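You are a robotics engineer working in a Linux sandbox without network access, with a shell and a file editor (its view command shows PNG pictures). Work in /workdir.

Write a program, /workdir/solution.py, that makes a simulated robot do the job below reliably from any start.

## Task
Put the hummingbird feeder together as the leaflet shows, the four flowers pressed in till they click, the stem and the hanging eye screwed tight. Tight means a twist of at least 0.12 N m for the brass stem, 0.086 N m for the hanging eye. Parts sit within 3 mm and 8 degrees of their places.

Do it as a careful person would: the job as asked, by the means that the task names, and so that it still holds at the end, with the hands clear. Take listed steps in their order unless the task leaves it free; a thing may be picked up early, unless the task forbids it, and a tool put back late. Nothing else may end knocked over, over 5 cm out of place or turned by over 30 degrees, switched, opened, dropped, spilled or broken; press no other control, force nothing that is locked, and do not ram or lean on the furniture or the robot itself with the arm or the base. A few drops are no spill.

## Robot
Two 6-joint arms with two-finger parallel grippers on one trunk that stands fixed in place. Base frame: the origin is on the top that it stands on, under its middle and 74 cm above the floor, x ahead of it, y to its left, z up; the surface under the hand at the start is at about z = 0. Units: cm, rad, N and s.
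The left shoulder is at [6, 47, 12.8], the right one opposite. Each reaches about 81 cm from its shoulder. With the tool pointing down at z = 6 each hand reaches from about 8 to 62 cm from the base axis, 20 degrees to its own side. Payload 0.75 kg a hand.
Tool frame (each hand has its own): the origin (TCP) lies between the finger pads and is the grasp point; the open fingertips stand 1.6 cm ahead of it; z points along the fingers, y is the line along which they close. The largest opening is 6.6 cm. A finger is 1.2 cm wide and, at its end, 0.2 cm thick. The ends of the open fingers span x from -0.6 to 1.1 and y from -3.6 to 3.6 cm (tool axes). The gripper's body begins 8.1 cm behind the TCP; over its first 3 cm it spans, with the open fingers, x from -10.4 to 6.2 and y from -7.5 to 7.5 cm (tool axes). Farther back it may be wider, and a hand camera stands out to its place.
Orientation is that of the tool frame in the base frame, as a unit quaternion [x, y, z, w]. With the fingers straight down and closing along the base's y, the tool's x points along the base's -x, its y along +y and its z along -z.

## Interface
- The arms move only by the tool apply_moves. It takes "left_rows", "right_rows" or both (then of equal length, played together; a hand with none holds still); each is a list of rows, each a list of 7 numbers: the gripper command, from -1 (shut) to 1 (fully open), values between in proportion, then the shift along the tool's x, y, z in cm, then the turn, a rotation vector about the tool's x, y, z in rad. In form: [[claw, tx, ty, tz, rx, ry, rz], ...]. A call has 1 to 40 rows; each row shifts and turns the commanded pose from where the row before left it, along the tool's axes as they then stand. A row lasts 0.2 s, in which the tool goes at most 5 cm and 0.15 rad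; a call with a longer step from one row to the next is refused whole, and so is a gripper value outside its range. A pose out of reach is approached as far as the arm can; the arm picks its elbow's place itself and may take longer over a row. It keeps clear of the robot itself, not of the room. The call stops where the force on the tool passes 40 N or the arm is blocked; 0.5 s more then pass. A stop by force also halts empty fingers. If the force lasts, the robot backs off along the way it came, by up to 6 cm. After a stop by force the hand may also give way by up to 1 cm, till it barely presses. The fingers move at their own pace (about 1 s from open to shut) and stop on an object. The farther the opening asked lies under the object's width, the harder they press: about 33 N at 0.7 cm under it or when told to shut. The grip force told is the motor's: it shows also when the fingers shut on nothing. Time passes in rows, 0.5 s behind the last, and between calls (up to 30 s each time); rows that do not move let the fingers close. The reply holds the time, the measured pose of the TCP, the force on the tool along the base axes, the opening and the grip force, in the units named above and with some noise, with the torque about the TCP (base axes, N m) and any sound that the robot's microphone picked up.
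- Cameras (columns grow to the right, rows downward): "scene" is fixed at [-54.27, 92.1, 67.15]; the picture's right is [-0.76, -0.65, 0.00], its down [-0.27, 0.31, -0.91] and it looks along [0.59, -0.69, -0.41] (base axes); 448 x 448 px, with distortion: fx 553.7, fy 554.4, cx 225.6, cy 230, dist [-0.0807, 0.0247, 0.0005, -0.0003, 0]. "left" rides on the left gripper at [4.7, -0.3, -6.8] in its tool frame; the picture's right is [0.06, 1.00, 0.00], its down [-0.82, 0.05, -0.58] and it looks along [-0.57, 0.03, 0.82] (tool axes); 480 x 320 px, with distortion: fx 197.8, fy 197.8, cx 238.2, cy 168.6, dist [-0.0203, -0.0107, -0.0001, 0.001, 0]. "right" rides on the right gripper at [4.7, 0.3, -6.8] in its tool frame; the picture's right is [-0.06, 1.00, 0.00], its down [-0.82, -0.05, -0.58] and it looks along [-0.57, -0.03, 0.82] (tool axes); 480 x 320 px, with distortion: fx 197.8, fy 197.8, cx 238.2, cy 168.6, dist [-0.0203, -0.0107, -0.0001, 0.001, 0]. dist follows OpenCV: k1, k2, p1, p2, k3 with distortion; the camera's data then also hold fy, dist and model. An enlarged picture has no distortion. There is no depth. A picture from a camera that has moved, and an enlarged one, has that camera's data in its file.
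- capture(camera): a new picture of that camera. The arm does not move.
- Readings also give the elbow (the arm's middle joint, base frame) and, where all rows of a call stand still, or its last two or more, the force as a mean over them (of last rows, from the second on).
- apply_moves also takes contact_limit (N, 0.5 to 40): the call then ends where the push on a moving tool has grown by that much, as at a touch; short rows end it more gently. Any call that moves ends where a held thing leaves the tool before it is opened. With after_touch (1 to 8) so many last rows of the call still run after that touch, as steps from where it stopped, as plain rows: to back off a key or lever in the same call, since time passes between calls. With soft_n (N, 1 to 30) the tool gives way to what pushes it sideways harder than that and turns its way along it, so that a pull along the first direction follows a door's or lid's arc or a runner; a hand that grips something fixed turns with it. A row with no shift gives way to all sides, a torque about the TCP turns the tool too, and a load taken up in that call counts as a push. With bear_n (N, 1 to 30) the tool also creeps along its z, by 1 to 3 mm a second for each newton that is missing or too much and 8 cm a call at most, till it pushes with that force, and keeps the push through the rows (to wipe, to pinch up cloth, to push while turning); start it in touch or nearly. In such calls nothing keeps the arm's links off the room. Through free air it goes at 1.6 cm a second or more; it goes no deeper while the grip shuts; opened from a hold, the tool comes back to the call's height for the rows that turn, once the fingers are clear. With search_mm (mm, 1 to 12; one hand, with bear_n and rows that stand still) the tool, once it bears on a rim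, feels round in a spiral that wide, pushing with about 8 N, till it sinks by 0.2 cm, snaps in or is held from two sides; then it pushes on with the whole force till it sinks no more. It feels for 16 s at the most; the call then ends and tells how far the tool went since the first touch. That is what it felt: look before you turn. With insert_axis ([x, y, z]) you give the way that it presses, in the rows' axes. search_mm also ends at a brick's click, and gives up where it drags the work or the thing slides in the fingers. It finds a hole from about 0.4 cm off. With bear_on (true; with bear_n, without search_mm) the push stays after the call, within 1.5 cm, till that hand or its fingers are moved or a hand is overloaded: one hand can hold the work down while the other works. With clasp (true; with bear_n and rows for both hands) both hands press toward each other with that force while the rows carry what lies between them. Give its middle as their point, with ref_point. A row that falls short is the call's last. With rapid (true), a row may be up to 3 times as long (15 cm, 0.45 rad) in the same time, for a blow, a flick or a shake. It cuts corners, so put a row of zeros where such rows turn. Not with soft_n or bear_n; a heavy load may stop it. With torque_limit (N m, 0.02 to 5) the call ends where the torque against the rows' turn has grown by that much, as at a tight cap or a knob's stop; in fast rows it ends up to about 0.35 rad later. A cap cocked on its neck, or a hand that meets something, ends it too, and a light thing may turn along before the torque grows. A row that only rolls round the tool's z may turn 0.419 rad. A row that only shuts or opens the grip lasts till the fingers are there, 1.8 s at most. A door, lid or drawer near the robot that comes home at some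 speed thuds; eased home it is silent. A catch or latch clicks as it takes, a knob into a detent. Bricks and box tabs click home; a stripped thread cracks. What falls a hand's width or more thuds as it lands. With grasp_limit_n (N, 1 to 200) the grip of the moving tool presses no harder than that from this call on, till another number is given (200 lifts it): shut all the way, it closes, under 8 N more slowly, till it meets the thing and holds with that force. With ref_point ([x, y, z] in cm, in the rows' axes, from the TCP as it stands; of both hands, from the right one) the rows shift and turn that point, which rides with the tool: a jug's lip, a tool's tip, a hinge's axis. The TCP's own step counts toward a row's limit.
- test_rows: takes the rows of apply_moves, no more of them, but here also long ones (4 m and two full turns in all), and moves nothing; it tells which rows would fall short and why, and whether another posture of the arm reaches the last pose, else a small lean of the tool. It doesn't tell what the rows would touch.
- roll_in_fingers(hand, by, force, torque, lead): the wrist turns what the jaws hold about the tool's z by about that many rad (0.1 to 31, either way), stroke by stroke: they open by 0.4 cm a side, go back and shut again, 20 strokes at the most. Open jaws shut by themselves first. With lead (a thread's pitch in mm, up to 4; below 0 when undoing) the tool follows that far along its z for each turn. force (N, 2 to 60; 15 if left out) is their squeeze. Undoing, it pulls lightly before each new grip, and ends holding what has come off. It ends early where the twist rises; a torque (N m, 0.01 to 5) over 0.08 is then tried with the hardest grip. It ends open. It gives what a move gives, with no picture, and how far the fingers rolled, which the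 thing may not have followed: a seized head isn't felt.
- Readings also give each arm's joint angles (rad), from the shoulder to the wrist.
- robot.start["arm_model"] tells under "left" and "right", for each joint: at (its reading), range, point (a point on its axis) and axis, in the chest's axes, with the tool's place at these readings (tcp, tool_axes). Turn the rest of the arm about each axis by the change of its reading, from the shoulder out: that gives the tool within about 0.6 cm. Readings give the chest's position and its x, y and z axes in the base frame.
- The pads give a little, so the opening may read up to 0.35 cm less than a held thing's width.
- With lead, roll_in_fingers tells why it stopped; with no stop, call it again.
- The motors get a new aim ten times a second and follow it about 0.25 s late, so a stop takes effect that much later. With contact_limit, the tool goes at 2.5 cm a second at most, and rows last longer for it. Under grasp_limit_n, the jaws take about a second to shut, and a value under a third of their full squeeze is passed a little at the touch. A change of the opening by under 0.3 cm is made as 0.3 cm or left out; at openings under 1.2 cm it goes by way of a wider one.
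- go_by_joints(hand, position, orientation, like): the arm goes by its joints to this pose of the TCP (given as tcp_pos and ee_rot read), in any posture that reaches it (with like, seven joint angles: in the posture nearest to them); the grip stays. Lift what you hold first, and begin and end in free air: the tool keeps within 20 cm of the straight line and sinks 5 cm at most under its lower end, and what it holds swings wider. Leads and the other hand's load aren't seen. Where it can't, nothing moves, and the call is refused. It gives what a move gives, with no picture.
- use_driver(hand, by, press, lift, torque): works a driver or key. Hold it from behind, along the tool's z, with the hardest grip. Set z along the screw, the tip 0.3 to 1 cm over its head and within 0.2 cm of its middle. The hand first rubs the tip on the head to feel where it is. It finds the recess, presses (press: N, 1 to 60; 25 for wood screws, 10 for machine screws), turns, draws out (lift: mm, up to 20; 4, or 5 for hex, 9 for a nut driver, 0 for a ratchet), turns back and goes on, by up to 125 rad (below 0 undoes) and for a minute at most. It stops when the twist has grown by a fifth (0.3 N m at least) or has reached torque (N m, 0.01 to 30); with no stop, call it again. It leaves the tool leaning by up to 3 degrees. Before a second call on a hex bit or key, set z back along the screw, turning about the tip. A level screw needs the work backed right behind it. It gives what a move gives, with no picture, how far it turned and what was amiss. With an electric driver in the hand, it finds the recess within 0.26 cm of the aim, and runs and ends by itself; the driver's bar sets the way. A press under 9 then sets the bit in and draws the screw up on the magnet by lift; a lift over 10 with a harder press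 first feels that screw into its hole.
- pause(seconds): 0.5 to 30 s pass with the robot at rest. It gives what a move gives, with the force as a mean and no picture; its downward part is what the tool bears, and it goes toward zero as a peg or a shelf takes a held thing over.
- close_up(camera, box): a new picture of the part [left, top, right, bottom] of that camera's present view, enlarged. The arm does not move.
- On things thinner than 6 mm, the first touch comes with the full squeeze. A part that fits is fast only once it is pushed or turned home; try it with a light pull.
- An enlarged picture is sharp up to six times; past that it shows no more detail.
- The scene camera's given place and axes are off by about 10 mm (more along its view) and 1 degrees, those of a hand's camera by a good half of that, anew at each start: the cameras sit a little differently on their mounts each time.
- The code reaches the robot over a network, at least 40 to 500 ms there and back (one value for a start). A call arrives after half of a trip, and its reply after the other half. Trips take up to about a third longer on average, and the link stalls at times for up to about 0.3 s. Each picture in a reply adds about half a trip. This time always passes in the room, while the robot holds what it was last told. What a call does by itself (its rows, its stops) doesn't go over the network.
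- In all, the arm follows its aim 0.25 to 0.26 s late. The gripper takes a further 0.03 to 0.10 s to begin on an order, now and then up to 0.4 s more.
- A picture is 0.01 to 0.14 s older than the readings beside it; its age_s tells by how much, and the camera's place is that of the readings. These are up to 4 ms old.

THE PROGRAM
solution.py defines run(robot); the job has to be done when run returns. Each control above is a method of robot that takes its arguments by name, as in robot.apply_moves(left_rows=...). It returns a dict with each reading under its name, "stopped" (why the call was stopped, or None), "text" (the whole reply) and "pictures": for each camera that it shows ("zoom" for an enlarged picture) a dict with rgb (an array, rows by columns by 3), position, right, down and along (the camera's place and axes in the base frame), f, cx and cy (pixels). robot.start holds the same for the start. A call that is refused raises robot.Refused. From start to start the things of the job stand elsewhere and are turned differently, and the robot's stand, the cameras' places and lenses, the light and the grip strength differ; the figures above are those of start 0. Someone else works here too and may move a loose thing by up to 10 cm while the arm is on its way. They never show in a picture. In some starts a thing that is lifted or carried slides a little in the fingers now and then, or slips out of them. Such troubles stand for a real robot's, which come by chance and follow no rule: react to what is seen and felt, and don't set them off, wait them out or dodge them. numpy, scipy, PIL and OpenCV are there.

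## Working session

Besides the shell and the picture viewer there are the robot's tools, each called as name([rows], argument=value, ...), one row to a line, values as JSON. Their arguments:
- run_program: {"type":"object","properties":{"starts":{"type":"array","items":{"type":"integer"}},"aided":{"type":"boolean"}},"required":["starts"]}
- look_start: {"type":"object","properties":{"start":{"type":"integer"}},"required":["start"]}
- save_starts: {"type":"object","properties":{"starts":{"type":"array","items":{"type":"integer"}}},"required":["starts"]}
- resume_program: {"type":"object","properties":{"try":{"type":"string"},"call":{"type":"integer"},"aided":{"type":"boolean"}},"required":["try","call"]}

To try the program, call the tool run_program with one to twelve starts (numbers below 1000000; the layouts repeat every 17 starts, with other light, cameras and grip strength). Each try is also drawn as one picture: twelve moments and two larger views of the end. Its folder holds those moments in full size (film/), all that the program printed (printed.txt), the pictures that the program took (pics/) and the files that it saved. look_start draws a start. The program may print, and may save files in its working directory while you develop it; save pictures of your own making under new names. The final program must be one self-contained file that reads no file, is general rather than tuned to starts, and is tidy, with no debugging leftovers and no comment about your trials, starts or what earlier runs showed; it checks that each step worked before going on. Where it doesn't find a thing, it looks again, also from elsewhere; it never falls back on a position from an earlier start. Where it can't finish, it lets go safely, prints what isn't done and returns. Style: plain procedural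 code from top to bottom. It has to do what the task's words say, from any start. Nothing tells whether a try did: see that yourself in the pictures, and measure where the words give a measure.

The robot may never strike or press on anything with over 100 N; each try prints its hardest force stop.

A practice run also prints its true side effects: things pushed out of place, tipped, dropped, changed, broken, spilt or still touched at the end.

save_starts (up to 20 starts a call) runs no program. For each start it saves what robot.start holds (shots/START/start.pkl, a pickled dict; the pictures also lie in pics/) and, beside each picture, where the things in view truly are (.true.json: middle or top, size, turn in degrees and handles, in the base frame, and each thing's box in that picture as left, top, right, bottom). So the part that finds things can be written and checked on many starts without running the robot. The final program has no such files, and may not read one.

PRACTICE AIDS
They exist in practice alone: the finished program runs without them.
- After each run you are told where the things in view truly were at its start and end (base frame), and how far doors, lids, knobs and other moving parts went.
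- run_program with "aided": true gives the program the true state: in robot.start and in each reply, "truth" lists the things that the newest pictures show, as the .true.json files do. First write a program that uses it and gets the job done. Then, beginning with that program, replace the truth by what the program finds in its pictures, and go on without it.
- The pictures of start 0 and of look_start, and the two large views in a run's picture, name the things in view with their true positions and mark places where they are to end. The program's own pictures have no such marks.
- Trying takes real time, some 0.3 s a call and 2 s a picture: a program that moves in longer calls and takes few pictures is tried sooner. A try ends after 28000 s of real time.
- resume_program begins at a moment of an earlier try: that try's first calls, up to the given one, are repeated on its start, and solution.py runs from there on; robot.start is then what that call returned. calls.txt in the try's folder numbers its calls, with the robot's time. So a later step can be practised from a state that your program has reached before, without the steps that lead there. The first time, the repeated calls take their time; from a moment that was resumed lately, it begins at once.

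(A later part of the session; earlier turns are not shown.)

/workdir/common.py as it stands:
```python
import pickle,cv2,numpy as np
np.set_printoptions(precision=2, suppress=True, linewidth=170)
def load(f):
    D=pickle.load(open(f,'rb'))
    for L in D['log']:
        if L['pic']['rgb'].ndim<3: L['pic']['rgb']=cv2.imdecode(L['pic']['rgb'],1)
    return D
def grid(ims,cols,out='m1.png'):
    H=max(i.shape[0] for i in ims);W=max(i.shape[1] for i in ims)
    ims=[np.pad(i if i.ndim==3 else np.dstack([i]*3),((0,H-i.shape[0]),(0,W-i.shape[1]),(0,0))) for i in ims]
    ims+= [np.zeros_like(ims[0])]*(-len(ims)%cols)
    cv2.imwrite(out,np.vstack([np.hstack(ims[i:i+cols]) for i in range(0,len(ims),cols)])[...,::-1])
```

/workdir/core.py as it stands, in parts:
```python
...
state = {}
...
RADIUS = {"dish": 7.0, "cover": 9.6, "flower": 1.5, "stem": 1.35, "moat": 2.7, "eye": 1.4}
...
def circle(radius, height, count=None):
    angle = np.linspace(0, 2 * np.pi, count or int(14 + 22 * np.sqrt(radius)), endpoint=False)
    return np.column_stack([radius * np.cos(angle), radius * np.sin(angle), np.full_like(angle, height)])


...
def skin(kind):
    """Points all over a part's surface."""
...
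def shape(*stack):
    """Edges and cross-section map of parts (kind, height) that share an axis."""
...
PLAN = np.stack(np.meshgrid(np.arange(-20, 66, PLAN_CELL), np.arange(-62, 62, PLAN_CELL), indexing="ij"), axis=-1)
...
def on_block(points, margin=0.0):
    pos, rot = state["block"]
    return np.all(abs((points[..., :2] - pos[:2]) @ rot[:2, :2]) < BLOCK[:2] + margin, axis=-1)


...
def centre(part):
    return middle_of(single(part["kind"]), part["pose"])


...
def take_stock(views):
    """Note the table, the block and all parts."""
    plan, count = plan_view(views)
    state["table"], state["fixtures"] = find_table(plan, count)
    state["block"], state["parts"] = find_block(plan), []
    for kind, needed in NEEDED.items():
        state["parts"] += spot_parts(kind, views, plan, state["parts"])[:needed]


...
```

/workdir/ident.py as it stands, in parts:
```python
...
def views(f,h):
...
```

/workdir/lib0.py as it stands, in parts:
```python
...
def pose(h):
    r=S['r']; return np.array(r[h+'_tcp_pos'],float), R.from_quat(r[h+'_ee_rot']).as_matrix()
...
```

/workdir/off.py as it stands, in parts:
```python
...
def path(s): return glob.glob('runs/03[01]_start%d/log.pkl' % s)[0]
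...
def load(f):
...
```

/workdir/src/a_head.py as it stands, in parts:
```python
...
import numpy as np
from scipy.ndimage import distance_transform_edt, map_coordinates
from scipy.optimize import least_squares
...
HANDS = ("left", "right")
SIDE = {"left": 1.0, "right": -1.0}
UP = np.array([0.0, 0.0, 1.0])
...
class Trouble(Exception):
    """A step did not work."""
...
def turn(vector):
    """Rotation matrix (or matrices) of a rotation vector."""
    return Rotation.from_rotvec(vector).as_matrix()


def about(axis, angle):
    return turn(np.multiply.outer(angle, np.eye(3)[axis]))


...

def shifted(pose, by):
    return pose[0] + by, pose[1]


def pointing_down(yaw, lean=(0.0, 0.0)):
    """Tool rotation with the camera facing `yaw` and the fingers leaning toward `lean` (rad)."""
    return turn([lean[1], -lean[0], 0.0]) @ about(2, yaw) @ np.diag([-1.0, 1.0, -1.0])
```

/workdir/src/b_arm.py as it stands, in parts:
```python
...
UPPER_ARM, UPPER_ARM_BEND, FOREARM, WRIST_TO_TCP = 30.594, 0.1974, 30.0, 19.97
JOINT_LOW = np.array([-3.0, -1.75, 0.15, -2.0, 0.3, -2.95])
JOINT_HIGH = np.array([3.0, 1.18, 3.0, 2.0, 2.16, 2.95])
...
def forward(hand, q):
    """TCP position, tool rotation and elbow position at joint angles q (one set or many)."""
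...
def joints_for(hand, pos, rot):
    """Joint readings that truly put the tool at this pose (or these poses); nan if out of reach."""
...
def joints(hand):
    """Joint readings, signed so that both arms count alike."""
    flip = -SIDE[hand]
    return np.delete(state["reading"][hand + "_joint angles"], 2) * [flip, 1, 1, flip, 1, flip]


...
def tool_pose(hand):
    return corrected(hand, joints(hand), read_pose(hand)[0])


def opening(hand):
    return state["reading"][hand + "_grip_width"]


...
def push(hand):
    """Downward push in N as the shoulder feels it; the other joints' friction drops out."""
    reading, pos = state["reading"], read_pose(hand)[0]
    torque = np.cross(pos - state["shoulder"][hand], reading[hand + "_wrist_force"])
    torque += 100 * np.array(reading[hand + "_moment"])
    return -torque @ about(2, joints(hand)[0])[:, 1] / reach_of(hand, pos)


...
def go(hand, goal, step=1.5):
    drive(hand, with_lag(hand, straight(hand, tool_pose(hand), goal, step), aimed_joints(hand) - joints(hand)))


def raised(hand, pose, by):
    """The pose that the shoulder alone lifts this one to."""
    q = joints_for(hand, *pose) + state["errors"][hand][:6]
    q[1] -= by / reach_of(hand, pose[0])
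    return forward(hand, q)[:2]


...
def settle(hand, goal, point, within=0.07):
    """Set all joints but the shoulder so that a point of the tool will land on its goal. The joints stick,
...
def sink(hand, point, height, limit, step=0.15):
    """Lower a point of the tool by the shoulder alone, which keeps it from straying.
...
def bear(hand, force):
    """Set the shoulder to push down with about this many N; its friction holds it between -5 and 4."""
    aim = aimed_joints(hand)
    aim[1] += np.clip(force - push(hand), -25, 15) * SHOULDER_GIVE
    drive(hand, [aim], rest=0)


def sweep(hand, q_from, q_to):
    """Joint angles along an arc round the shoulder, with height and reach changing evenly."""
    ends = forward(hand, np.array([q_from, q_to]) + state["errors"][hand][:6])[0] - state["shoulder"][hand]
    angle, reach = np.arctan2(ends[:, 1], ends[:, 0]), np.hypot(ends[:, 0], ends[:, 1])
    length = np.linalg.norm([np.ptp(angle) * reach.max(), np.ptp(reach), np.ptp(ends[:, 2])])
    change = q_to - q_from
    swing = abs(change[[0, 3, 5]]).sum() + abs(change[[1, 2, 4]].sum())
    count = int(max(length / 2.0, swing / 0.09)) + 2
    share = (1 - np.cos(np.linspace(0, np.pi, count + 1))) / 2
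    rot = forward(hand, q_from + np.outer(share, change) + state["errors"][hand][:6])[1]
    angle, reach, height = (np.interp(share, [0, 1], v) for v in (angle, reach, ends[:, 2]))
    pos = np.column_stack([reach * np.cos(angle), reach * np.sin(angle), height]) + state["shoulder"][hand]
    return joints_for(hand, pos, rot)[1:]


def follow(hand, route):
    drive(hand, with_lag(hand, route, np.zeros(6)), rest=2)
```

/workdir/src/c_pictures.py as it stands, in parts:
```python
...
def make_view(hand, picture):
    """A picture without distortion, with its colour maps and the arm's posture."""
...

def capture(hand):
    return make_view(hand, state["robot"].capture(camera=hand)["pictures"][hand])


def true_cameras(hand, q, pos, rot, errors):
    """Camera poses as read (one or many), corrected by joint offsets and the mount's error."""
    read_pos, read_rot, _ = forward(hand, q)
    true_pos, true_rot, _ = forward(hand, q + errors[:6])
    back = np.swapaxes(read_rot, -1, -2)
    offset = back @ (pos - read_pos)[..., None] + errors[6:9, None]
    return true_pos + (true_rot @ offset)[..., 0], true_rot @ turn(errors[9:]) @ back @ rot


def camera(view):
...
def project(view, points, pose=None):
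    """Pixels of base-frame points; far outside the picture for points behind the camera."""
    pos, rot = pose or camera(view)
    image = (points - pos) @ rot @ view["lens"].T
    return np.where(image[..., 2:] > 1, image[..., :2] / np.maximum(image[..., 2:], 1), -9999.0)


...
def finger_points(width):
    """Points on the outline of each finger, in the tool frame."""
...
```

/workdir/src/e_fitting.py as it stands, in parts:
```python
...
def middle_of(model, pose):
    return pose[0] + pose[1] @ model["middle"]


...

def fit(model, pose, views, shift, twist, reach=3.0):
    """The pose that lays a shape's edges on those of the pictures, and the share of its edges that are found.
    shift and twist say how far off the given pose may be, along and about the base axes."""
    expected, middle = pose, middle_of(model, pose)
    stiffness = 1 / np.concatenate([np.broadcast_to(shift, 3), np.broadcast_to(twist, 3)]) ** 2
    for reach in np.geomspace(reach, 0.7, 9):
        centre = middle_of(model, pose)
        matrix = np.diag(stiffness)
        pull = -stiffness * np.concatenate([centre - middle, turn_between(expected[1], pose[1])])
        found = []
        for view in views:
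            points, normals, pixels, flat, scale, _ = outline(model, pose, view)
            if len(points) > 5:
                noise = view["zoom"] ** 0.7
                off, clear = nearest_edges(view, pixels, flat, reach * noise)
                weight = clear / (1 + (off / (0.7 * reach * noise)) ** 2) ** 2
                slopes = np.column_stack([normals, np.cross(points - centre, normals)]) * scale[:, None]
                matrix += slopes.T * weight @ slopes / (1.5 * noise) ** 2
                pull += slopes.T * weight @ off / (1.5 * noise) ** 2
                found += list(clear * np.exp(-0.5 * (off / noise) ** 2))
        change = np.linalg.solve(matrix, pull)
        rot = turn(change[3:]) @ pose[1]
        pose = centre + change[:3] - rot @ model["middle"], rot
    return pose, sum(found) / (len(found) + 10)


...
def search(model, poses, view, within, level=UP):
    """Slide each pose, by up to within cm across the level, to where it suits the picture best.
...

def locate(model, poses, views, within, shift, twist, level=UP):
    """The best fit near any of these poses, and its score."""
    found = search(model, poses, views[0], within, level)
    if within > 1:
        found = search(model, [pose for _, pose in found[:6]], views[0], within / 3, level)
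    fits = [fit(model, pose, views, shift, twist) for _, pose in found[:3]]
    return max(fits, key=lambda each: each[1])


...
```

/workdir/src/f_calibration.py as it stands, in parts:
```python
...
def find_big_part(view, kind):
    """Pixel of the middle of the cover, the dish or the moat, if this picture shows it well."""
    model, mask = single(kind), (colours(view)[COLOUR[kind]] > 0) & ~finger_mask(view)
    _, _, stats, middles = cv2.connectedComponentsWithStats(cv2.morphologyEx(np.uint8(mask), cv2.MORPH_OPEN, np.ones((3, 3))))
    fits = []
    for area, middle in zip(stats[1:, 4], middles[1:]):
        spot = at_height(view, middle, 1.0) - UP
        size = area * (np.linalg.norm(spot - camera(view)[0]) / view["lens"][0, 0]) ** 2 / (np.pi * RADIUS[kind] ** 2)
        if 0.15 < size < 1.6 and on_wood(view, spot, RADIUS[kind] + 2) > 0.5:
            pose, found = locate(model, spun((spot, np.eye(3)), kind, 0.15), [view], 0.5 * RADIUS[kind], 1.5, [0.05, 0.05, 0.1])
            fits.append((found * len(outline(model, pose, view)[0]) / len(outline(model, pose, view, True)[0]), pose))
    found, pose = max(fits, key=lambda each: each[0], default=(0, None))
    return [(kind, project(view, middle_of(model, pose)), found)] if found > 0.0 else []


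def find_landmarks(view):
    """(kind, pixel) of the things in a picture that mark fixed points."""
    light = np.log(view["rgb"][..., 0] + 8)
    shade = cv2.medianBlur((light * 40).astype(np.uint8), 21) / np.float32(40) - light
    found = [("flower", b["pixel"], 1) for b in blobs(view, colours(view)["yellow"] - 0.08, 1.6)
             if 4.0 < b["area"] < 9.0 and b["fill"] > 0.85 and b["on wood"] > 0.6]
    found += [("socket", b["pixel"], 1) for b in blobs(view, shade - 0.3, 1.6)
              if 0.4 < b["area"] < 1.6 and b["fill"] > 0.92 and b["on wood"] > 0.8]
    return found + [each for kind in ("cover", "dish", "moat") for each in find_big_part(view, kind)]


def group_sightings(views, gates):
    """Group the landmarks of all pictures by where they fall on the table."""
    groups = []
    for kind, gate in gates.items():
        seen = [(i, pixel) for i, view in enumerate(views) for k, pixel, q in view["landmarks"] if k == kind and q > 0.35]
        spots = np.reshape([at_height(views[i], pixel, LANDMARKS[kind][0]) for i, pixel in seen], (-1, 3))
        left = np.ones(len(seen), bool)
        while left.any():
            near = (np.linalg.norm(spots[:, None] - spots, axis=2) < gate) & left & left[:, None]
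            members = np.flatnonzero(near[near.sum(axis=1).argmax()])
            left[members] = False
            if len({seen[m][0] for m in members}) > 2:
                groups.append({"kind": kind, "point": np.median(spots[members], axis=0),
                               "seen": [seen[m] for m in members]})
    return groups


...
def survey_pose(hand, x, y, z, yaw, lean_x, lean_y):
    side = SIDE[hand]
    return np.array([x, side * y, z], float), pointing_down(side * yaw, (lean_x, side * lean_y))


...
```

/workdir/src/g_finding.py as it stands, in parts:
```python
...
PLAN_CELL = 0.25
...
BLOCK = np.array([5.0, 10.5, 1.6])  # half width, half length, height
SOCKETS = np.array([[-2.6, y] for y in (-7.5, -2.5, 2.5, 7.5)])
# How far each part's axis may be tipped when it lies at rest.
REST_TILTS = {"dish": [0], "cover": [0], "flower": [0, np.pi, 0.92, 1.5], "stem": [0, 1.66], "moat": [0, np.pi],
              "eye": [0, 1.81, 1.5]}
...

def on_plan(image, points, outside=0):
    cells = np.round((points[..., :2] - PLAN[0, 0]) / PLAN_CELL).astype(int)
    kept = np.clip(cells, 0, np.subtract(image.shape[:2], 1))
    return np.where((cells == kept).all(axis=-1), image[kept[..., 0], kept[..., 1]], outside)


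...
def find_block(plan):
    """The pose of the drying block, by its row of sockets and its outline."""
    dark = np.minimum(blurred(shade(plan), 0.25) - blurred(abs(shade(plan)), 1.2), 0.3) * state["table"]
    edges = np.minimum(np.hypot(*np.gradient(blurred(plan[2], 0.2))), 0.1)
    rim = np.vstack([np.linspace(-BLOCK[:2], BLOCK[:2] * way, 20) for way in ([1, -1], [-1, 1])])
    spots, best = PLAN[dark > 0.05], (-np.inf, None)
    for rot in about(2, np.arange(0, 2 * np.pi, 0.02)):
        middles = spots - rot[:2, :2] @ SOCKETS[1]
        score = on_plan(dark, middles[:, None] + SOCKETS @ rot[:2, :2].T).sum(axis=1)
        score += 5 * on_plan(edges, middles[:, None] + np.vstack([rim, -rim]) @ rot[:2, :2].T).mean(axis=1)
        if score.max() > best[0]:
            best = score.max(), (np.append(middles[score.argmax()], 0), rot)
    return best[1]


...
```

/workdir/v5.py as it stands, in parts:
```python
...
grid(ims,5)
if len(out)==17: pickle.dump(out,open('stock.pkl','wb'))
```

```bash
cd /workdir && cat > lay.py <<'E'
from off import *
import json
ims=[]
S=pickle.load(open('stock.pkl','rb'))
for s in range(17):
    D=pickle.load(open(path(s),'rb')); T={}
    for _,_,r in D['log']:
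        for t in r.get('truth') or []: T[(t['name'],tuple(t['centre']))]=t
    T=list(T.values())
    print(s,' '.join('%s(%.0f,%.0f%s)'%(t['name'].split()[-1][:3],t['centre'][0],t['centre'][1],(',t%d'%t['tilt'] if t['tilt']>2 and 'eye' not in t['name'] else '')+(',y%d'%t['yaw'] if 'eye' in t['name'] or 'block' in t['name'] else '')) for t in sorted(T,key=lambda t:t['name'].split()[-1]) if 'leaf' not in t['name']))
    st=S[s]; C.state.update(st); k=3
    im=np.full(C.PLAN.shape[:2]+(3,),230,np.uint8); im[~st['table']]=(150,150,150); im[st['fixtures']>0]=(90,90,120); im[C.on_block(C.PLAN)]=(220,190,120)
    col={'dish':(100,200,255),'cover':(220,40,40),'flower':(200,170,0),'stem':(0,0,0),'moat':(0,150,0),'eye':(200,0,200)}
    for p in st['parts']:
        c=(C.centre(p)[:2]-C.PLAN[0,0])/0.25
        cv2.circle(im,(int(c[1]),int(c[0])),int(C.RADIUS[p['kind']]*4),col[p['kind']],-1)
    for y in (47,-47):
        cv2.circle(im,(int((y+62)*4),26*4),52*4,(0,0,255),1)
    im=im[::-1,::-1][:-50].copy(); cv2.putText(im,str(s),(5,25),0,.8,(255,0,0),2)
    ims.append(cv2.resize(im,None,fx=.75,fy=.75,interpolation=cv2.INTER_AREA))
from common import grid
grid(ims,4)
E
python3 lay.py
```

```text
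0 blo(26,-16,y-90) cov(32,34) dis(32,8) eye(18,-28,y-154) flo(30,-30,t180) flo(14,-4) flo(36,-9) flo(38,-20) moa(14,8) ste(29,-12)
1 blo(27,-35,y-83) cov(23,26) dis(23,-7) eye(40,-9,y-58) flo(42,-16) flo(40,-38) flo(50,-28) flo(12,-22) moa(40,-22) ste(29,-30)
2 blo(27,-26,y-87) cov(28,27) dis(28,2) eye(34,-31,y-144) flo(12,-18) flo(49,-17) flo(25,-41) flo(31,-10,t180) moa(44,-4) ste(30,-21)
3 blo(28,-21,y-93) cov(23,35) dis(24,6) eye(37,-23,y-11) flo(16,-15) flo(21,-37) flo(18,-28) flo(10,-8) moa(9,-27) ste(30,-17)
4 blo(26,-20,y-90) cov(24,30) dis(34,3) eye(18,-16,y-5) flo(12,-20) flo(21,3) flo(8,3) flo(31,-37) moa(41,-23) ste(29,-16)
5 blo(26,-20,y-90) cov(19,29) dis(21,4) eye(28,-34,y65) flo(37,-17) flo(37,-9) flo(5,-19) flo(13,-16) moa(43,6) ste(29,-16)
6 blo(26,-20,y-90) cov(31,32) dis(18,5) eye(25,-20,y88) flo(17,-11) flo(40,-12) flo(39,3) flo(10,-15) moa(37,-24) ste(29,-16)
7 blo(20,-18,y-93) cov(22,28) dis(30,6) eye(38,-16,y-1) flo(39,-20) flo(21,-30,t53) flo(42,16) flo(38,-27) moa(17,10) ste(23,-14)
8 blo(26,-20,y-90) cov(26,31) dis(22,3) eye(16,-23,y126) flo(38,-16) flo(39,-10) flo(37,4) flo(17,-34) moa(43,11) ste(29,-16)
9 blo(34,-10,y-86) cov(37,40) dis(32,15) eye(19,-19,y73) flo(44,5) flo(25,-26) flo(22,1) flo(7,-26) moa(46,-4) ste(37,-6)
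10 blo(29,-20,y-85) cov(31,41) dis(28,11) eye(15,-1,y180) flo(26,-4) flo(14,-20) flo(44,-11) flo(35,-4) moa(43,6) ste(31,-16)
11 blo(24,-17,y-86) cov(31,39) dis(14,6) eye(20,-25,y-175) flo(31,-1) flo(33,-21,t180) flo(41,-8) flo(11,-19) moa(28,17) ste(26,-13)
12 blo(25,-17,y-84) cov(27,30) dis(39,7) eye(14,-15,y-54) flo(39,-11) flo(23,14) flo(27,2) flo(19,4) moa(42,-26) ste(27,-13)
13 blo(26,-30,y-90) cov(17,20) dis(31,-3) eye(35,-41,y-50) flo(43,-21) flo(38,-17) flo(18,-15) flo(32,-16) moa(3,-24) ste(29,-26)
14 blo(22,-15,y-92) cov(27,35) dis(27,8) eye(27,-4,y53) flo(6,-17) flo(2,-24) flo(22,-2,t84) flo(34,-24) moa(41,-13) ste(25,-11)
15 blo(26,-20,y-90) cov(24,30) dis(32,6) eye(19,7,y105) flo(7,-18) flo(33,-6) flo(45,-1) flo(10,-5) moa(45,-20) ste(29,-16)
16 blo(11,-24,y-88) cov(4,24) dis(16,-2) eye(-1,-22,y-25) flo(27,8) flo(25,-34) flo(-7,-25) flo(26,-39) moa(22,-17) ste(14,-19)
```

View /workdir/m1.png

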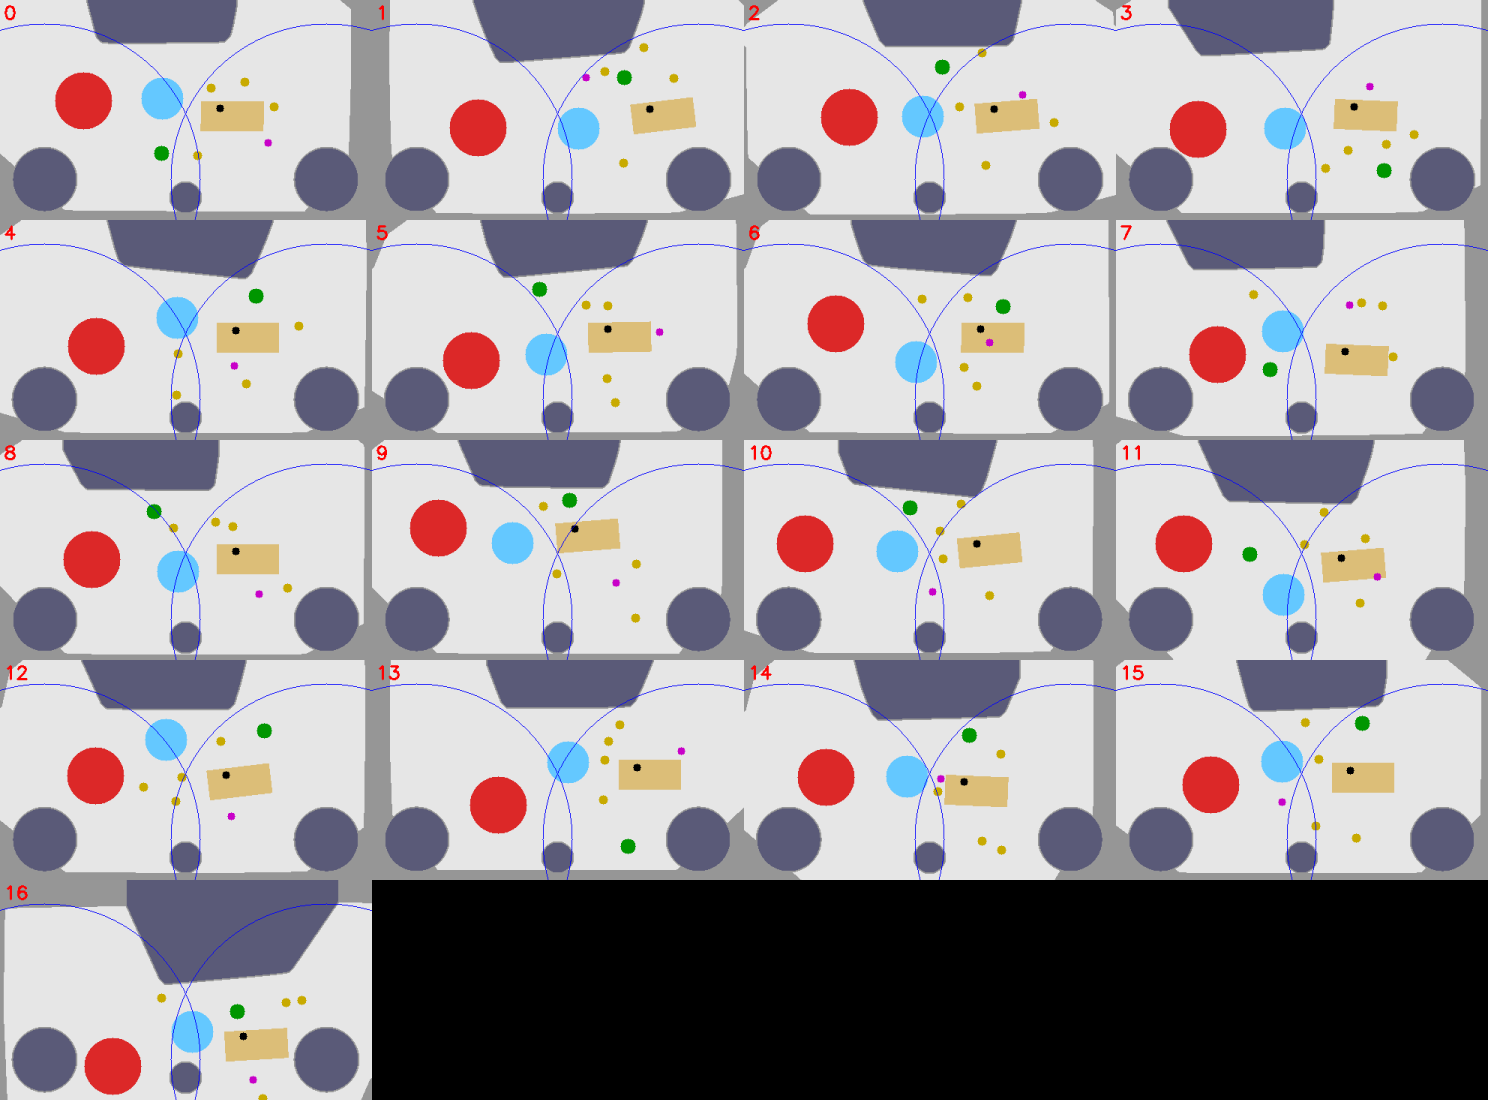

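```bash
cd /workdir && df -h . | tail -1 && du -sh runs && python3 - <<'E'
import re
def sub(f,a,b,n=1):
    s=open(f).read(); assert s.count(a)>=1,(f,a); open(f,'w').write(s.replace(a,b) if n==0 else s.replace(a,b,n))
# fit with priors in any axes
sub('src/e_fitting.py','def fit(model, pose, views, shift, twist, reach=3.0):','def fit(model, pose, views, shift, twist, axes=np.eye(3)):')
sub('src/e_fitting.py','along and about the base axes."""','along and about the axes."""')
sub('src/e_fitting.py','''    stiffness = 1 / np.concatenate([np.broadcast_to(shift, 3), np.broadcast_to(twist, 3)]) ** 2
    for reach in np.geomspace(reach, 0.7, 9):
        centre = middle_of(model, pose)
        matrix = np.diag(stiffness)
        pull = -stiffness * np''','''    stiffness = block_diag(*(axes / np.square(give) @ axes.T for give in (shift, twist)))
    for reach in np.geomspace(3.0, 0.7, 9):
        centre = middle_of(model, pose)
        matrix = stiffness.copy()
        pull = -stiffness @ np''')
sub('src/e_fitting.py','''def locate(model, poses, views, within, shift, twist, level=UP):
    """The best fit near any of these poses, and its score."""
    found = search(model, poses, views[0], within, level)
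    if within > 1:
        found = search(model, [pose for _, pose in found[:6]], views[0], within / 3, level)
    fits = [fit(model, pose, views, shift, twist) for _, pose in found[:3]]''','''def locate(model, poses, views, within, shift, twist, axes=np.eye(3)):
    """The best fit near any of these poses, and the share of its edges that are found."""
    found = search(model, poses, views[0], within, axes[:, 2])
    if within > 1:
        found = search(model, [pose for _, pose in found[:6]], views[0], within / 3, axes[:, 2])
    fits = [fit(model, pose, views, shift, twist, axes) for _, pose in found[:3]]''')
sub('src/a_head.py','from scipy.ndimage','from scipy.linalg import block_diag\nfrom scipy.ndimage')
sub('src/a_head.py','''SIDE = {''','''OTHER = {"left": "right", "right": "left"}
SIDE = {''')
sub('src/a_head.py','''def shifted(pose, by):''','''def placed(points, pose):
    return points @ pose[1].T + pose[0]


def heading(yaw):
    return about(2, yaw)[..., 0]


def bearing(way):
    return np.arctan2(way[..., 1], way[..., 0])


def wrapped(angle):
    return (angle + np.pi) % (2 * np.pi) - np.pi


def shifted(pose, by):''')
sub('src/a_head.py','''    return turn([lean[1], -lean[0], 0.0]) @ about(2, yaw) @ np.diag([-1.0, 1.0, -1.0])
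''','''    return turn([lean[1], -lean[0], 0.0]) @ tilted(yaw, 0.0)


def tilted(yaw, tilt):
    """Tool rotation (or many) with the camera facing `yaw` and the fingers leaning that way by `tilt`."""
    return about(2, yaw) @ about(1, np.pi - tilt)
''')
sub('src/c_pictures.py','''def capture(hand):
    return make_view(hand, state["robot"].capture(camera=hand)["pictures"][hand])
''','''def capture(hand):
    return make_view(hand, state["robot"].capture(camera=hand)["pictures"][hand])


def hiding(view, clouds):
    """The view with what lies behind these clouds of points left out."""
    mask = np.zeros(view["rgb"].shape[:2], np.uint8)
    for cloud in clouds:
        pixels = project(view, cloud)
        if (pixels > -999).all():
            cv2.fillConvexPoly(mask, cv2.convexHull(pixels.round().astype(np.int32)), 1)
    return dict(view, covered=cv2.dilate(mask, np.ones((7, 7))) > 0)
''')
sub('src/g_finding.py','''def on_plan(image, points, outside=0):
    cells = np.round((points[..., :2] - PLAN[0, 0]) / PLAN_CELL).astype(int)
    kept = np.clip(cells, 0, np.subtract(image.shape[:2], 1))
    return np.where((cells == kept).all(axis=-1), image[kept[..., 0], kept[..., 1]], outside)
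''','''def plan_cells(points):
    cells = np.round((points[..., :2] - PLAN[0, 0]) / PLAN_CELL).astype(int)
    return tuple(np.moveaxis(np.clip(cells, 0, np.subtract(PLAN.shape[:2], 1)), -1, 0))
''')
sub('src/g_finding.py','on_plan(dark, middles[:, None] + SOCKETS @ rot[:2, :2].T)','dark[plan_cells(middles[:, None] + SOCKETS @ rot[:2, :2].T)]')
sub('src/g_finding.py','on_plan(edges, middles[:, None] + np.vstack([rim, -rim]) @ rot[:2, :2].T)','edges[plan_cells(middles[:, None] + np.vstack([rim, -rim]) @ rot[:2, :2].T)]')
sub('src/g_finding.py','"moat": [0, np.pi],','"moat": [0, np.pi, 1.47],')
# calibration leftovers
sub('src/f_calibration.py','return [(kind, project(view, middle_of(model, pose)), found)] if found > 0.0 else []','return [(kind, project(view, middle_of(model, pose)))] if found > 0.35 else []')
sub('src/f_calibration.py','b["pixel"], 1)','b["pixel"])',0)
sub('src/f_calibration.py','for k, pixel, q in view["landmarks"] if k == kind and q > 0.35]','for k, pixel in view["landmarks"] if k == kind]')
E
cat > src/h_room.py <<'E'


# ---------------------------------------------------------------- room to move

GAP_STEPS = np.array([0, 0.25, 0.5, 0.75, 1.0, 1.5, 2.0, 3.0, 4.0])
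PEGS = np.array([[2.8, -4, 2.6], [2.8, 4, 2.6]])
# The gripper's rail, body, bracket and camera: opposite corners in the tool frame.
HAND_BOXES = [((-2.2, -7.5, -10), (2.2, 7.5, -7.6)), ((-4.2, -2.8, -22), (2.2, 2.8, -8)),
              ((-11.3, -2.5, -13.5), (-4, 2.5, -9)), ((2, -1, -9.4), (6.3, 1, -7.3))]
ELBOW_ROOM = 50.5  # how far to the side an elbow may go


def part_points(part):
    return placed(skin(part["kind"]), part["pose"])


def arm_points(hand, q, width, load=None):
    """Points of the hand, its load and the forearm's underside at joint readings q, and the gap each needs."""
    boxes = [np.stack(np.meshgrid(*[np.linspace(a, b, int((b - a) / 1.8) + 2) for a, b in zip(*box)]), axis=-1) for box in HAND_BOXES]
    points = np.vstack([*finger_points(width), *[box.reshape(-1, 3) for box in boxes]])
    if load:
        points = np.vstack([points, placed(skin(load["kind"])[::11], load["held"])])
    pos, rot, elbow = forward(hand, np.nan_to_num(q) + state["errors"][hand][:6])
    wrist = pos - WRIST_TO_TCP * rot[..., 2]
    forearm = np.linspace(wrist, elbow, 15, axis=-2) - 3 * UP
    need = np.concatenate([np.interp(points[:, 2], [-7, 1.55], [1.3, 0.3]), np.full(15, 2.5)])
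    return np.concatenate([points @ np.swapaxes(rot, -1, -2) + pos[..., None, :], forearm], axis=-2), need


def height_map(skip=None, hand=None):
    """How high things stand on the table, but for one part; with a hand given, the other arm counts too."""
    heights = np.maximum(state["fixtures"], np.where(on_block(PLAN), BLOCK[2], 0))
    clouds = [part_points(part) for part in state["parts"] if part is not skip and "held" not in part]
    clouds += [placed(circle(0.3, 0) + peg, state["block"]) for peg in PEGS]
    if hand:
        clouds.append(arm_points(OTHER[hand], joints(OTHER[hand]), opening(OTHER[hand]))[0])
    points = np.vstack(clouds)
    np.maximum.at(heights, plan_cells(points), points[:, 2])
    return np.float32(np.where(heights > 0, heights, -10))


def relief(heights):
    """For each spot, the greatest height within each of GAP_STEPS."""
    sizes = 2 * np.round(GAP_STEPS[1:] / PLAN_CELL).astype(int) + 1
    return np.dstack([cv2.dilate(heights, cv2.getStructuringElement(cv2.MORPH_ELLIPSE, (size, size))) for size in sizes])


def gaps(maps, points):
    return np.hypot(np.maximum(points[..., 2:] - maps[plan_cells(points)], 0), GAP_STEPS[:-1]).min(axis=-1) + 1e-3


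def strain(hand, q):
    """How near postures come to the joints' ends and to full stretch; infinite where they cannot be had."""
    q = np.nan_to_num(q)
    room = np.maximum(np.minimum(q - JOINT_LOW, JOINT_HIGH - q), 1e-3)
    cost = ((0.12 / room) ** 2).sum(axis=-1) + (0.4 / np.maximum(q[..., 2] - UPPER_ARM_BEND, 1e-3)) ** 2
    return np.where((cost < 12) & (abs(forward(hand, q)[2][..., 1]) < ELBOW_ROOM), cost, np.inf)


def effort(hand, pos, rot, width, maps):
    """The cost of each of these tool poses, by strain and by lack of room; infinite where there is none."""
    q = joints_for(hand, pos, rot)
    cost = strain(hand, q) + strain(hand, q - [0, 0.1, 0, 0, 0, 0]) * 0
    able = np.isfinite(cost)
    if able.any():
        points, need = arm_points(hand, q[able], width)
        tight = need / gaps(maps, points)
        free = (tight.max(axis=1) < 1.4) & (points[..., 2] > 0.6 * need).all(axis=1)
        cost[able] += np.where(free, 2 * tight.max(axis=1) ** 2 + 0.03 * (tight ** 4).sum(axis=1), np.inf)
    return cost


def cheapest(hand, pos, rot, width, extra=0.0, skip=None):
    cost = effort(hand, pos, rot, width, relief(height_map(skip, hand))) + extra
    if not np.isfinite(cost.min()):
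        raise Trouble("the %s hand finds no room" % hand)
    return pos[cost.argmin()], rot[cost.argmin()]


def lifted(hand, pose, by):
    """A pose that much higher: straight above if the arm reaches there with ease, else by the shoulder."""
    above = shifted(pose, max(by, 0) * UP)
    return above if by <= 0 or strain(hand, joints_for(hand, *above)) < 3 else raised(hand, pose, by)


def load_of(hand):
    return next((part for part in state["parts"] if "held" in part and part["hand"] == hand), None)


def travel(hand, goal):
    """Go up, across and down to a pose, no higher than it takes to clear everything."""
    start, maps, ways = tool_pose(hand), relief(height_map(hand=hand)), []
    for detour in (False, True):
        for height in range(3, 34, 3):
            ends = [lifted(hand, pose, height - pose[0][2]) for pose in (start, goal)]
            stops = [joints_for(hand, *pose) for pose in ends]
            if detour:
                stops.insert(1, joints_for(hand, *survey_pose(hand, 28, 20, height, -0.8, 0, 0)))
            if np.isnan(stops).any():
                continue
            route = np.vstack([sweep(hand, a, b) for a, b in zip(stops, stops[1:])])
            points, need = arm_points(hand, route, opening(hand), load_of(hand))
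            room = (np.minimum(gaps(maps, points), points[..., 2]) - need).min(axis=1)
            if abs(forward(hand, route)[2][:, 1]).max() < ELBOW_ROOM + 1:
                ways.append((min(room.min(), 1.5) - 0.01 * height - 0.3 * detour, ends, route))
                if room.min() > 1.5:
                    break
    room, ends, route = max(ways, key=lambda way: way[0], default=(-9, None, None))
    if room < -1:
        raise Trouble("the %s arm finds no way" % hand)
    if ends[0][0][2] > start[0][2] + 0.5:
        go(hand, ends[0])
    follow(hand, route)
    if ends[1][0][2] > goal[0][2] + 0.5:
        go(hand, goal)


def park_pose(hand):
    return survey_pose(hand, 33, 38, 25, 0, 0, 0)


def park(hand):
    if np.linalg.norm(tool_pose(hand)[0] - park_pose(hand)[0]) > 5:
        travel(hand, park_pose(hand))


def land(hand, goal, point, clear, limit=11, step=0.6, below=0.0):
    """From clear cm above, bring a point of the tool down on its goal; False if it meets something first."""
    go(hand, raised(hand, goal, clear))
    settle(hand, goal, point)
    return sink(hand, point, placed(point, goal)[2] - below, limit, step)


def press(hand, force):
    """Build up a downward push of about this many N on what the hand rests on."""
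    for _ in range(9):
        if push(hand) < force - 1.5:
            bear(hand, force)
E
sed -i 's/ + strain(hand, q - \[0, 0.1, 0, 0, 0, 0\]) \* 0//' src/h_room.py
python3 - <<'E'
f='/workdir/src/b_arm.py'; s=open(f).read()
a='''    rot = forward(hand, q_from + np.outer(share, change) + state["errors"][hand][:6])[1]
'''
b='''    plain = q_from + np.outer(share, change)
    rot = forward(hand, plain + state["errors"][hand][:6])[1]
'''
assert a in s; s=s.replace(a,b)
a='''    return joints_for(hand, pos, rot)[1:]
'''
b='''    route = joints_for(hand, pos, rot)[1:]
    return route if ((route > JOINT_LOW - 0.05) & (route < JOINT_HIGH + 0.05)).all() else plain[1:]
'''
assert a in s; s=s.replace(a,b)
open(f,'w').write(s)
E
```

```text
/dev/vda        252G  2.0G   80G   3% /
522M	runs
```

```bash
cd /workdir && grep -l "orbit" runs/*/printed.txt; f=$(grep -l "orbit" runs/*/printed.txt | tail -1); cut -c1-260 $f | head -40; g=$(grep -l "back t=" runs/*/printed.txt | tail -1); echo $g; cut -c1-200 $g | head -34
```

```text
runs/022_start8/printed.txt
stem [16.7, 1.9] y141 t0 z[4.8, 16.2] dish [16.7, 1.9] y-6 t0 z[0.0, 5.9] cover [16.8, 1.9] y-73 t0 z[2.1, 4.8]
[9] over cover t=486.9 [19.13  7.62  5.36] lean [  9.61 -41.8 ] push 3.0 Mz -0.11 w 0.0 19.2 lag [  2  12   4  49   2 -53] []
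[18] pressing t=495.9 [19.14  7.48  4.92] lean [  9.03 -41.86] push 19.0 Mz 0.13 w 0.0 19.4 lag [ -3  47   8  25 -15 -27] []
stem [16.8, 1.7] y141 t0 z[4.8, 16.2] dish [16.8, 1.7] y-7 t0 z[0.0, 5.9] cover [16.8, 1.7] y-74 t0 z[2.1, 4.8]
[26] at foot t=507.9 [16.74  1.65  7.09] lean [-6.7  35.54] push 0.9 Mz -0.14 w 4.6 0.0 lag [-1 -7 -6 -5 -1  8] []
== mark foot call 27 aim {'left': ([18.711, 8.307, 2.327], [1.5576, 1.9237, -0.6281]), 'right': ([16.73, 2.374, 7.783], [-1.9508, 1.7096, 0.7342])} {'left': 0.0, 'right': 4.6}
[28] shut t=509.3 [16.78  1.59  7.05] lean [-6.47 35.14] push 1.3 Mz -0.1 w 2.7 25.6 lag [ -1  -9  -2  20  -4 -15] []
stem [16.8, 1.7] y140 t0 z[4.8, 16.2] dish [16.7, 1.6] y-8 t0 z[0.0, 5.9] cover [16.8, 1.6] y-74 t0 z[2.1, 4.8]
[31] orbit 0.3 yaw 1.66 t=510.9 [16.73  1.77  6.96] lean [-3.44 36.06] push 3.1 Mz 0.26 w 2.73 25.3 lag [  1 -18   7   0  -9  12] []
     (array([-0.24,  0.15,  0.26]), array([3.2, 5.4, 3. ])) stem [16.7, 1.7] y139 t0 z[4.8, 16.2] dish [16.7, 1.7] y-9 t0 z[0.0, 5.9] cover [16.8, 1.7] y-75 t0 z[2.1, 4.8] left push 16.4
[33] orbit 0.2 yaw 1.55 t=512.5 [16.72  1.87  6.89] lean [ 0.64 36.33] push 3.6 Mz 0.02 w 2.7 24.7 lag [ -1 -19   5   5   4  -3] []
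     (array([-0.2 ,  0.07,  0.02]), array([3.7, 9.6, 2.9])) stem [16.7, 1.7] y139 t0 z[4.8, 16.2] dish [16.7, 1.7] y-9 t0 z[0.0, 5.9] cover [16.8, 1.7] y-75 t0 z[2.1, 4.8] left push 15.9
[35] orbit 0.1 yaw 1.45 t=514.0 [16.81  1.98  6.89] lean [ 4.1  36.13] push 1.9 Mz 0.04 w 2.62 25.1 lag [  3 -22   8 -10   4  14] []
     (array([-0.19,  0.19,  0.04]), array([ 5.6, 13.6,  0.7])) stem [16.7, 1.7] y139 t0 z[4.8, 16.2] dish [16.7, 1.7] y-9 t0 z[0.0, 5.9] cover [16.8, 1.7] y-75 t0 z[2.1, 4.8] left push 16.8
[37] orbit -0.0 yaw 1.35 t=515.6 [16.79  1.93  6.85] lean [ 7.3  35.27] push 1.3 Mz 0.0 w 2.58 24.9 lag [  6 -24  11 -26  -3  30] []
     (array([0.08, 0.03, 0.  ]), array([ 2.6, 10.5, -0.1])) stem [16.7, 1.7] y139 t0 z[4.8, 16.2] dish [16.7, 1.7] y-9 t0 z[0.0, 5.9] cover [16.8, 1.7] y-75 t0 z[2.1, 4.8] left push 15.3
[39] orbit -0.1 yaw 1.25 t=517.1 [16.71  1.87  6.86] lean [10.8  34.26] push 1.6 Mz 0.1 w 2.55 25.5 lag [  3 -21   9 -14  -2  20] []
     (array([0.42, 0.07, 0.1 ]), array([3.2, 6.9, 0. ])) stem [16.7, 1.7] y139 t0 z[4.8, 16.2] dish [16.7, 1.7] y-9 t0 z[0.0, 5.9] cover [16.7, 1.7] y-75 t0 z[2.1, 4.8] left push 16.7
[41] orbit -0.2 yaw 1.16 t=518.6 [16.53  1.69  6.88] lean [13.92 33.06] push 0.9 Mz 0.22 w 2.55 24.6 lag [  3 -15  -2 -11   7  22] []
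     (array([0.49, 0.11, 0.22]), array([ 2.4, -1.2,  0.1])) stem [16.6, 1.6] y138 t0 z[4.8, 16.2] dish [16.6, 1.6] y-9 t0 z[0.0, 5.9] cover [16.6, 1.6] y-76 t0 z[2.1, 4.8] left push 15.7
[43] orbit -0.3 yaw 1.05 t=520.2 [16.33  1.47  6.86] lean [17.09 31.13] push -0.4 Mz 0.24 w 2.55 25.3 lag [  0 -10  -4 -16  -2  18] []
     (array([0.43, 0.2 , 0.24]), array([ 0.1, -9.4, -0.1])) stem [16.4, 1.4] y132 t0 z[4.8, 16.2] dish [16.3, 1.4] y-11 t0 z[0.0, 6.0] cover [16.4, 1.4] y-77 t0 z[2.1, 4.9] left push 16.2
[45] orbit -0.4 yaw 0.96 t=521.7 [16.25  1.46  6.85] lean [20.01 29.56] push 0.2 Mz 0.29 w 2.55 25.1 lag [  0  -6 -10  -1   8   6] []
     (array([0.19, 0.18, 0.29]), array([-0.1, -8.2,  0.8])) stem [16.3, 1.4] y126 t0 z[4.8, 16.2] dish [16.3, 1.3] y-11 t0 z[0.0, 5.9] cover [16.3, 1.3] y-78 t0 z[2.1, 4.8] left push 15.8
stem [16.3, 1.4] y126 t0 z[4.8, 16.2] dish [16.3, 1.3] y-11 t0 z[0.0, 5.9] cover [16.3, 1.3] y-78 t0 z[2.1, 4.9]
== mark tightened call 50 aim {'left': ([18.711, 8.307, 2.327], [1.5576, 1.9237, -0.6281]), 'right': ([11.405, -4.091, 17.845], [-1.094, 2.2523, 0.5043])} {'left': 0.0, 'right': 4.6}
real 126 cpu 1
runs/029_start8/printed.txt
eye [13.9, 3.3] y93 t1 z[15.3, 19.7] stem [13.9, 3.2] y-131 t1 z[4.9, 16.3] cover [14.0, 3.2] y36 t1 z[2.0, 5.1]
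again settle calls 1 [ 0.02 -0.01  0.  ] sink calls 4 True err [-0.02 -0.09 -0.17] push 4.1
[19] shut t=1133.5 [13.99  3.39 17.08] lean [ 0.04 -0.33] push 2.5 Mz 0.0 w 1.75 25.2 lag [  4  -8 -10   1   2   4] []
[20] bear t=1134.3 [13.99  3.39 17.08] lean [ 0.03 -0.44] push 2.3 Mz 0.05 w 1.75 25.5 lag [  4  -3 -10   1   0   4] []
0.295 0.013 0.2 1.75 [[92.0], [-132.0], [103.0], [37.0]] [] push 2.5 19.1
0.375 0.023 0.23 1.75 [] [] push 8.1 20.1
0.471 0.017 0.26 1.77 [] [] push 9.2 20.4
0.56 0.017 0.21 1.8 [[82.0], [-141.0], [103.0], [37.0]] [] push 9.6 21.2
0.656 0.011 0.21 1.85 [] [] push 13.4 20.6
0.744 0.013 0.22 1.85 [] [] push 3.2 20.6
0.834 0.011 0.19 1.88 [[80.0], [-142.0], [103.0], [36.0]] [] push 4.5 20.4
0.925 0.01 0.15 1.88 [] [] push 7.3 21.3
1.014 0.011 0.16 1.85 [] [] push 11.4 21.7
1.096 0.017 0.3 1.85 [[78.0], [-143.0], [103.0], [36.0]] [] push 6.6 21.1
1.183 0.02 0.31 1.88 [] [] push 13.7 22.4
1.274 0.019 0.35 1.88 [] [] push 9.6 21.8
1.37 0.011 0.19 1.85 [[68.0], [-151.0], [103.0], [36.0]] [] push 2.2 22.3
1.457 0.016 0.26 1.85 [] [] push 9.9 21.5
1.543 0.02 0.34 1.88 [] [] push 8.0 22.4
1.635 0.02 0.27 1.9 [[65.0], [-153.0], [103.0], [36.0]] [] push 7.9 22.7
1.733 0.012 0.24 1.93 [] [] push 13.0 21.5
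1.815 0.02 0.27 1.95 [] [] push 10.4 22.0
1.913 0.014 0.13 1.88 [[63.0], [-154.0], [102.0], [35.0]] [] push 5.1 21.3
2.005 0.012 0.11 1.88 [] [] push 12.1 20.5
2.093 0.015 0.23 1.85 [] [] push 8.5 21.1
2.173 0.025 0.35 1.85 [[59.0], [-157.0], [102.0], [35.0]] [] push 5.6 21.7
2.26 0.028 0.33 1.85 [] [] push 4.8 21.3
2.347 0.031 0.36 1.85 [] [] push 3.1 22.3
2.433 0.035 0.39 1.85 [[45.0], [-169.0], [102.0], [35.0]] [] push 1.1 21.4
2.529 0.029 0.44 1.85 [] [] push 4.0 21.3
[57] back t=1175.2 [14.13  3.36 16.81] lean [ 0.02 -0.5 ] push -1.1 Mz -0.04 w 3.95 0.0 lag [ 3 -7 -9  1  2 -4] []
real 182 cpu 1
```

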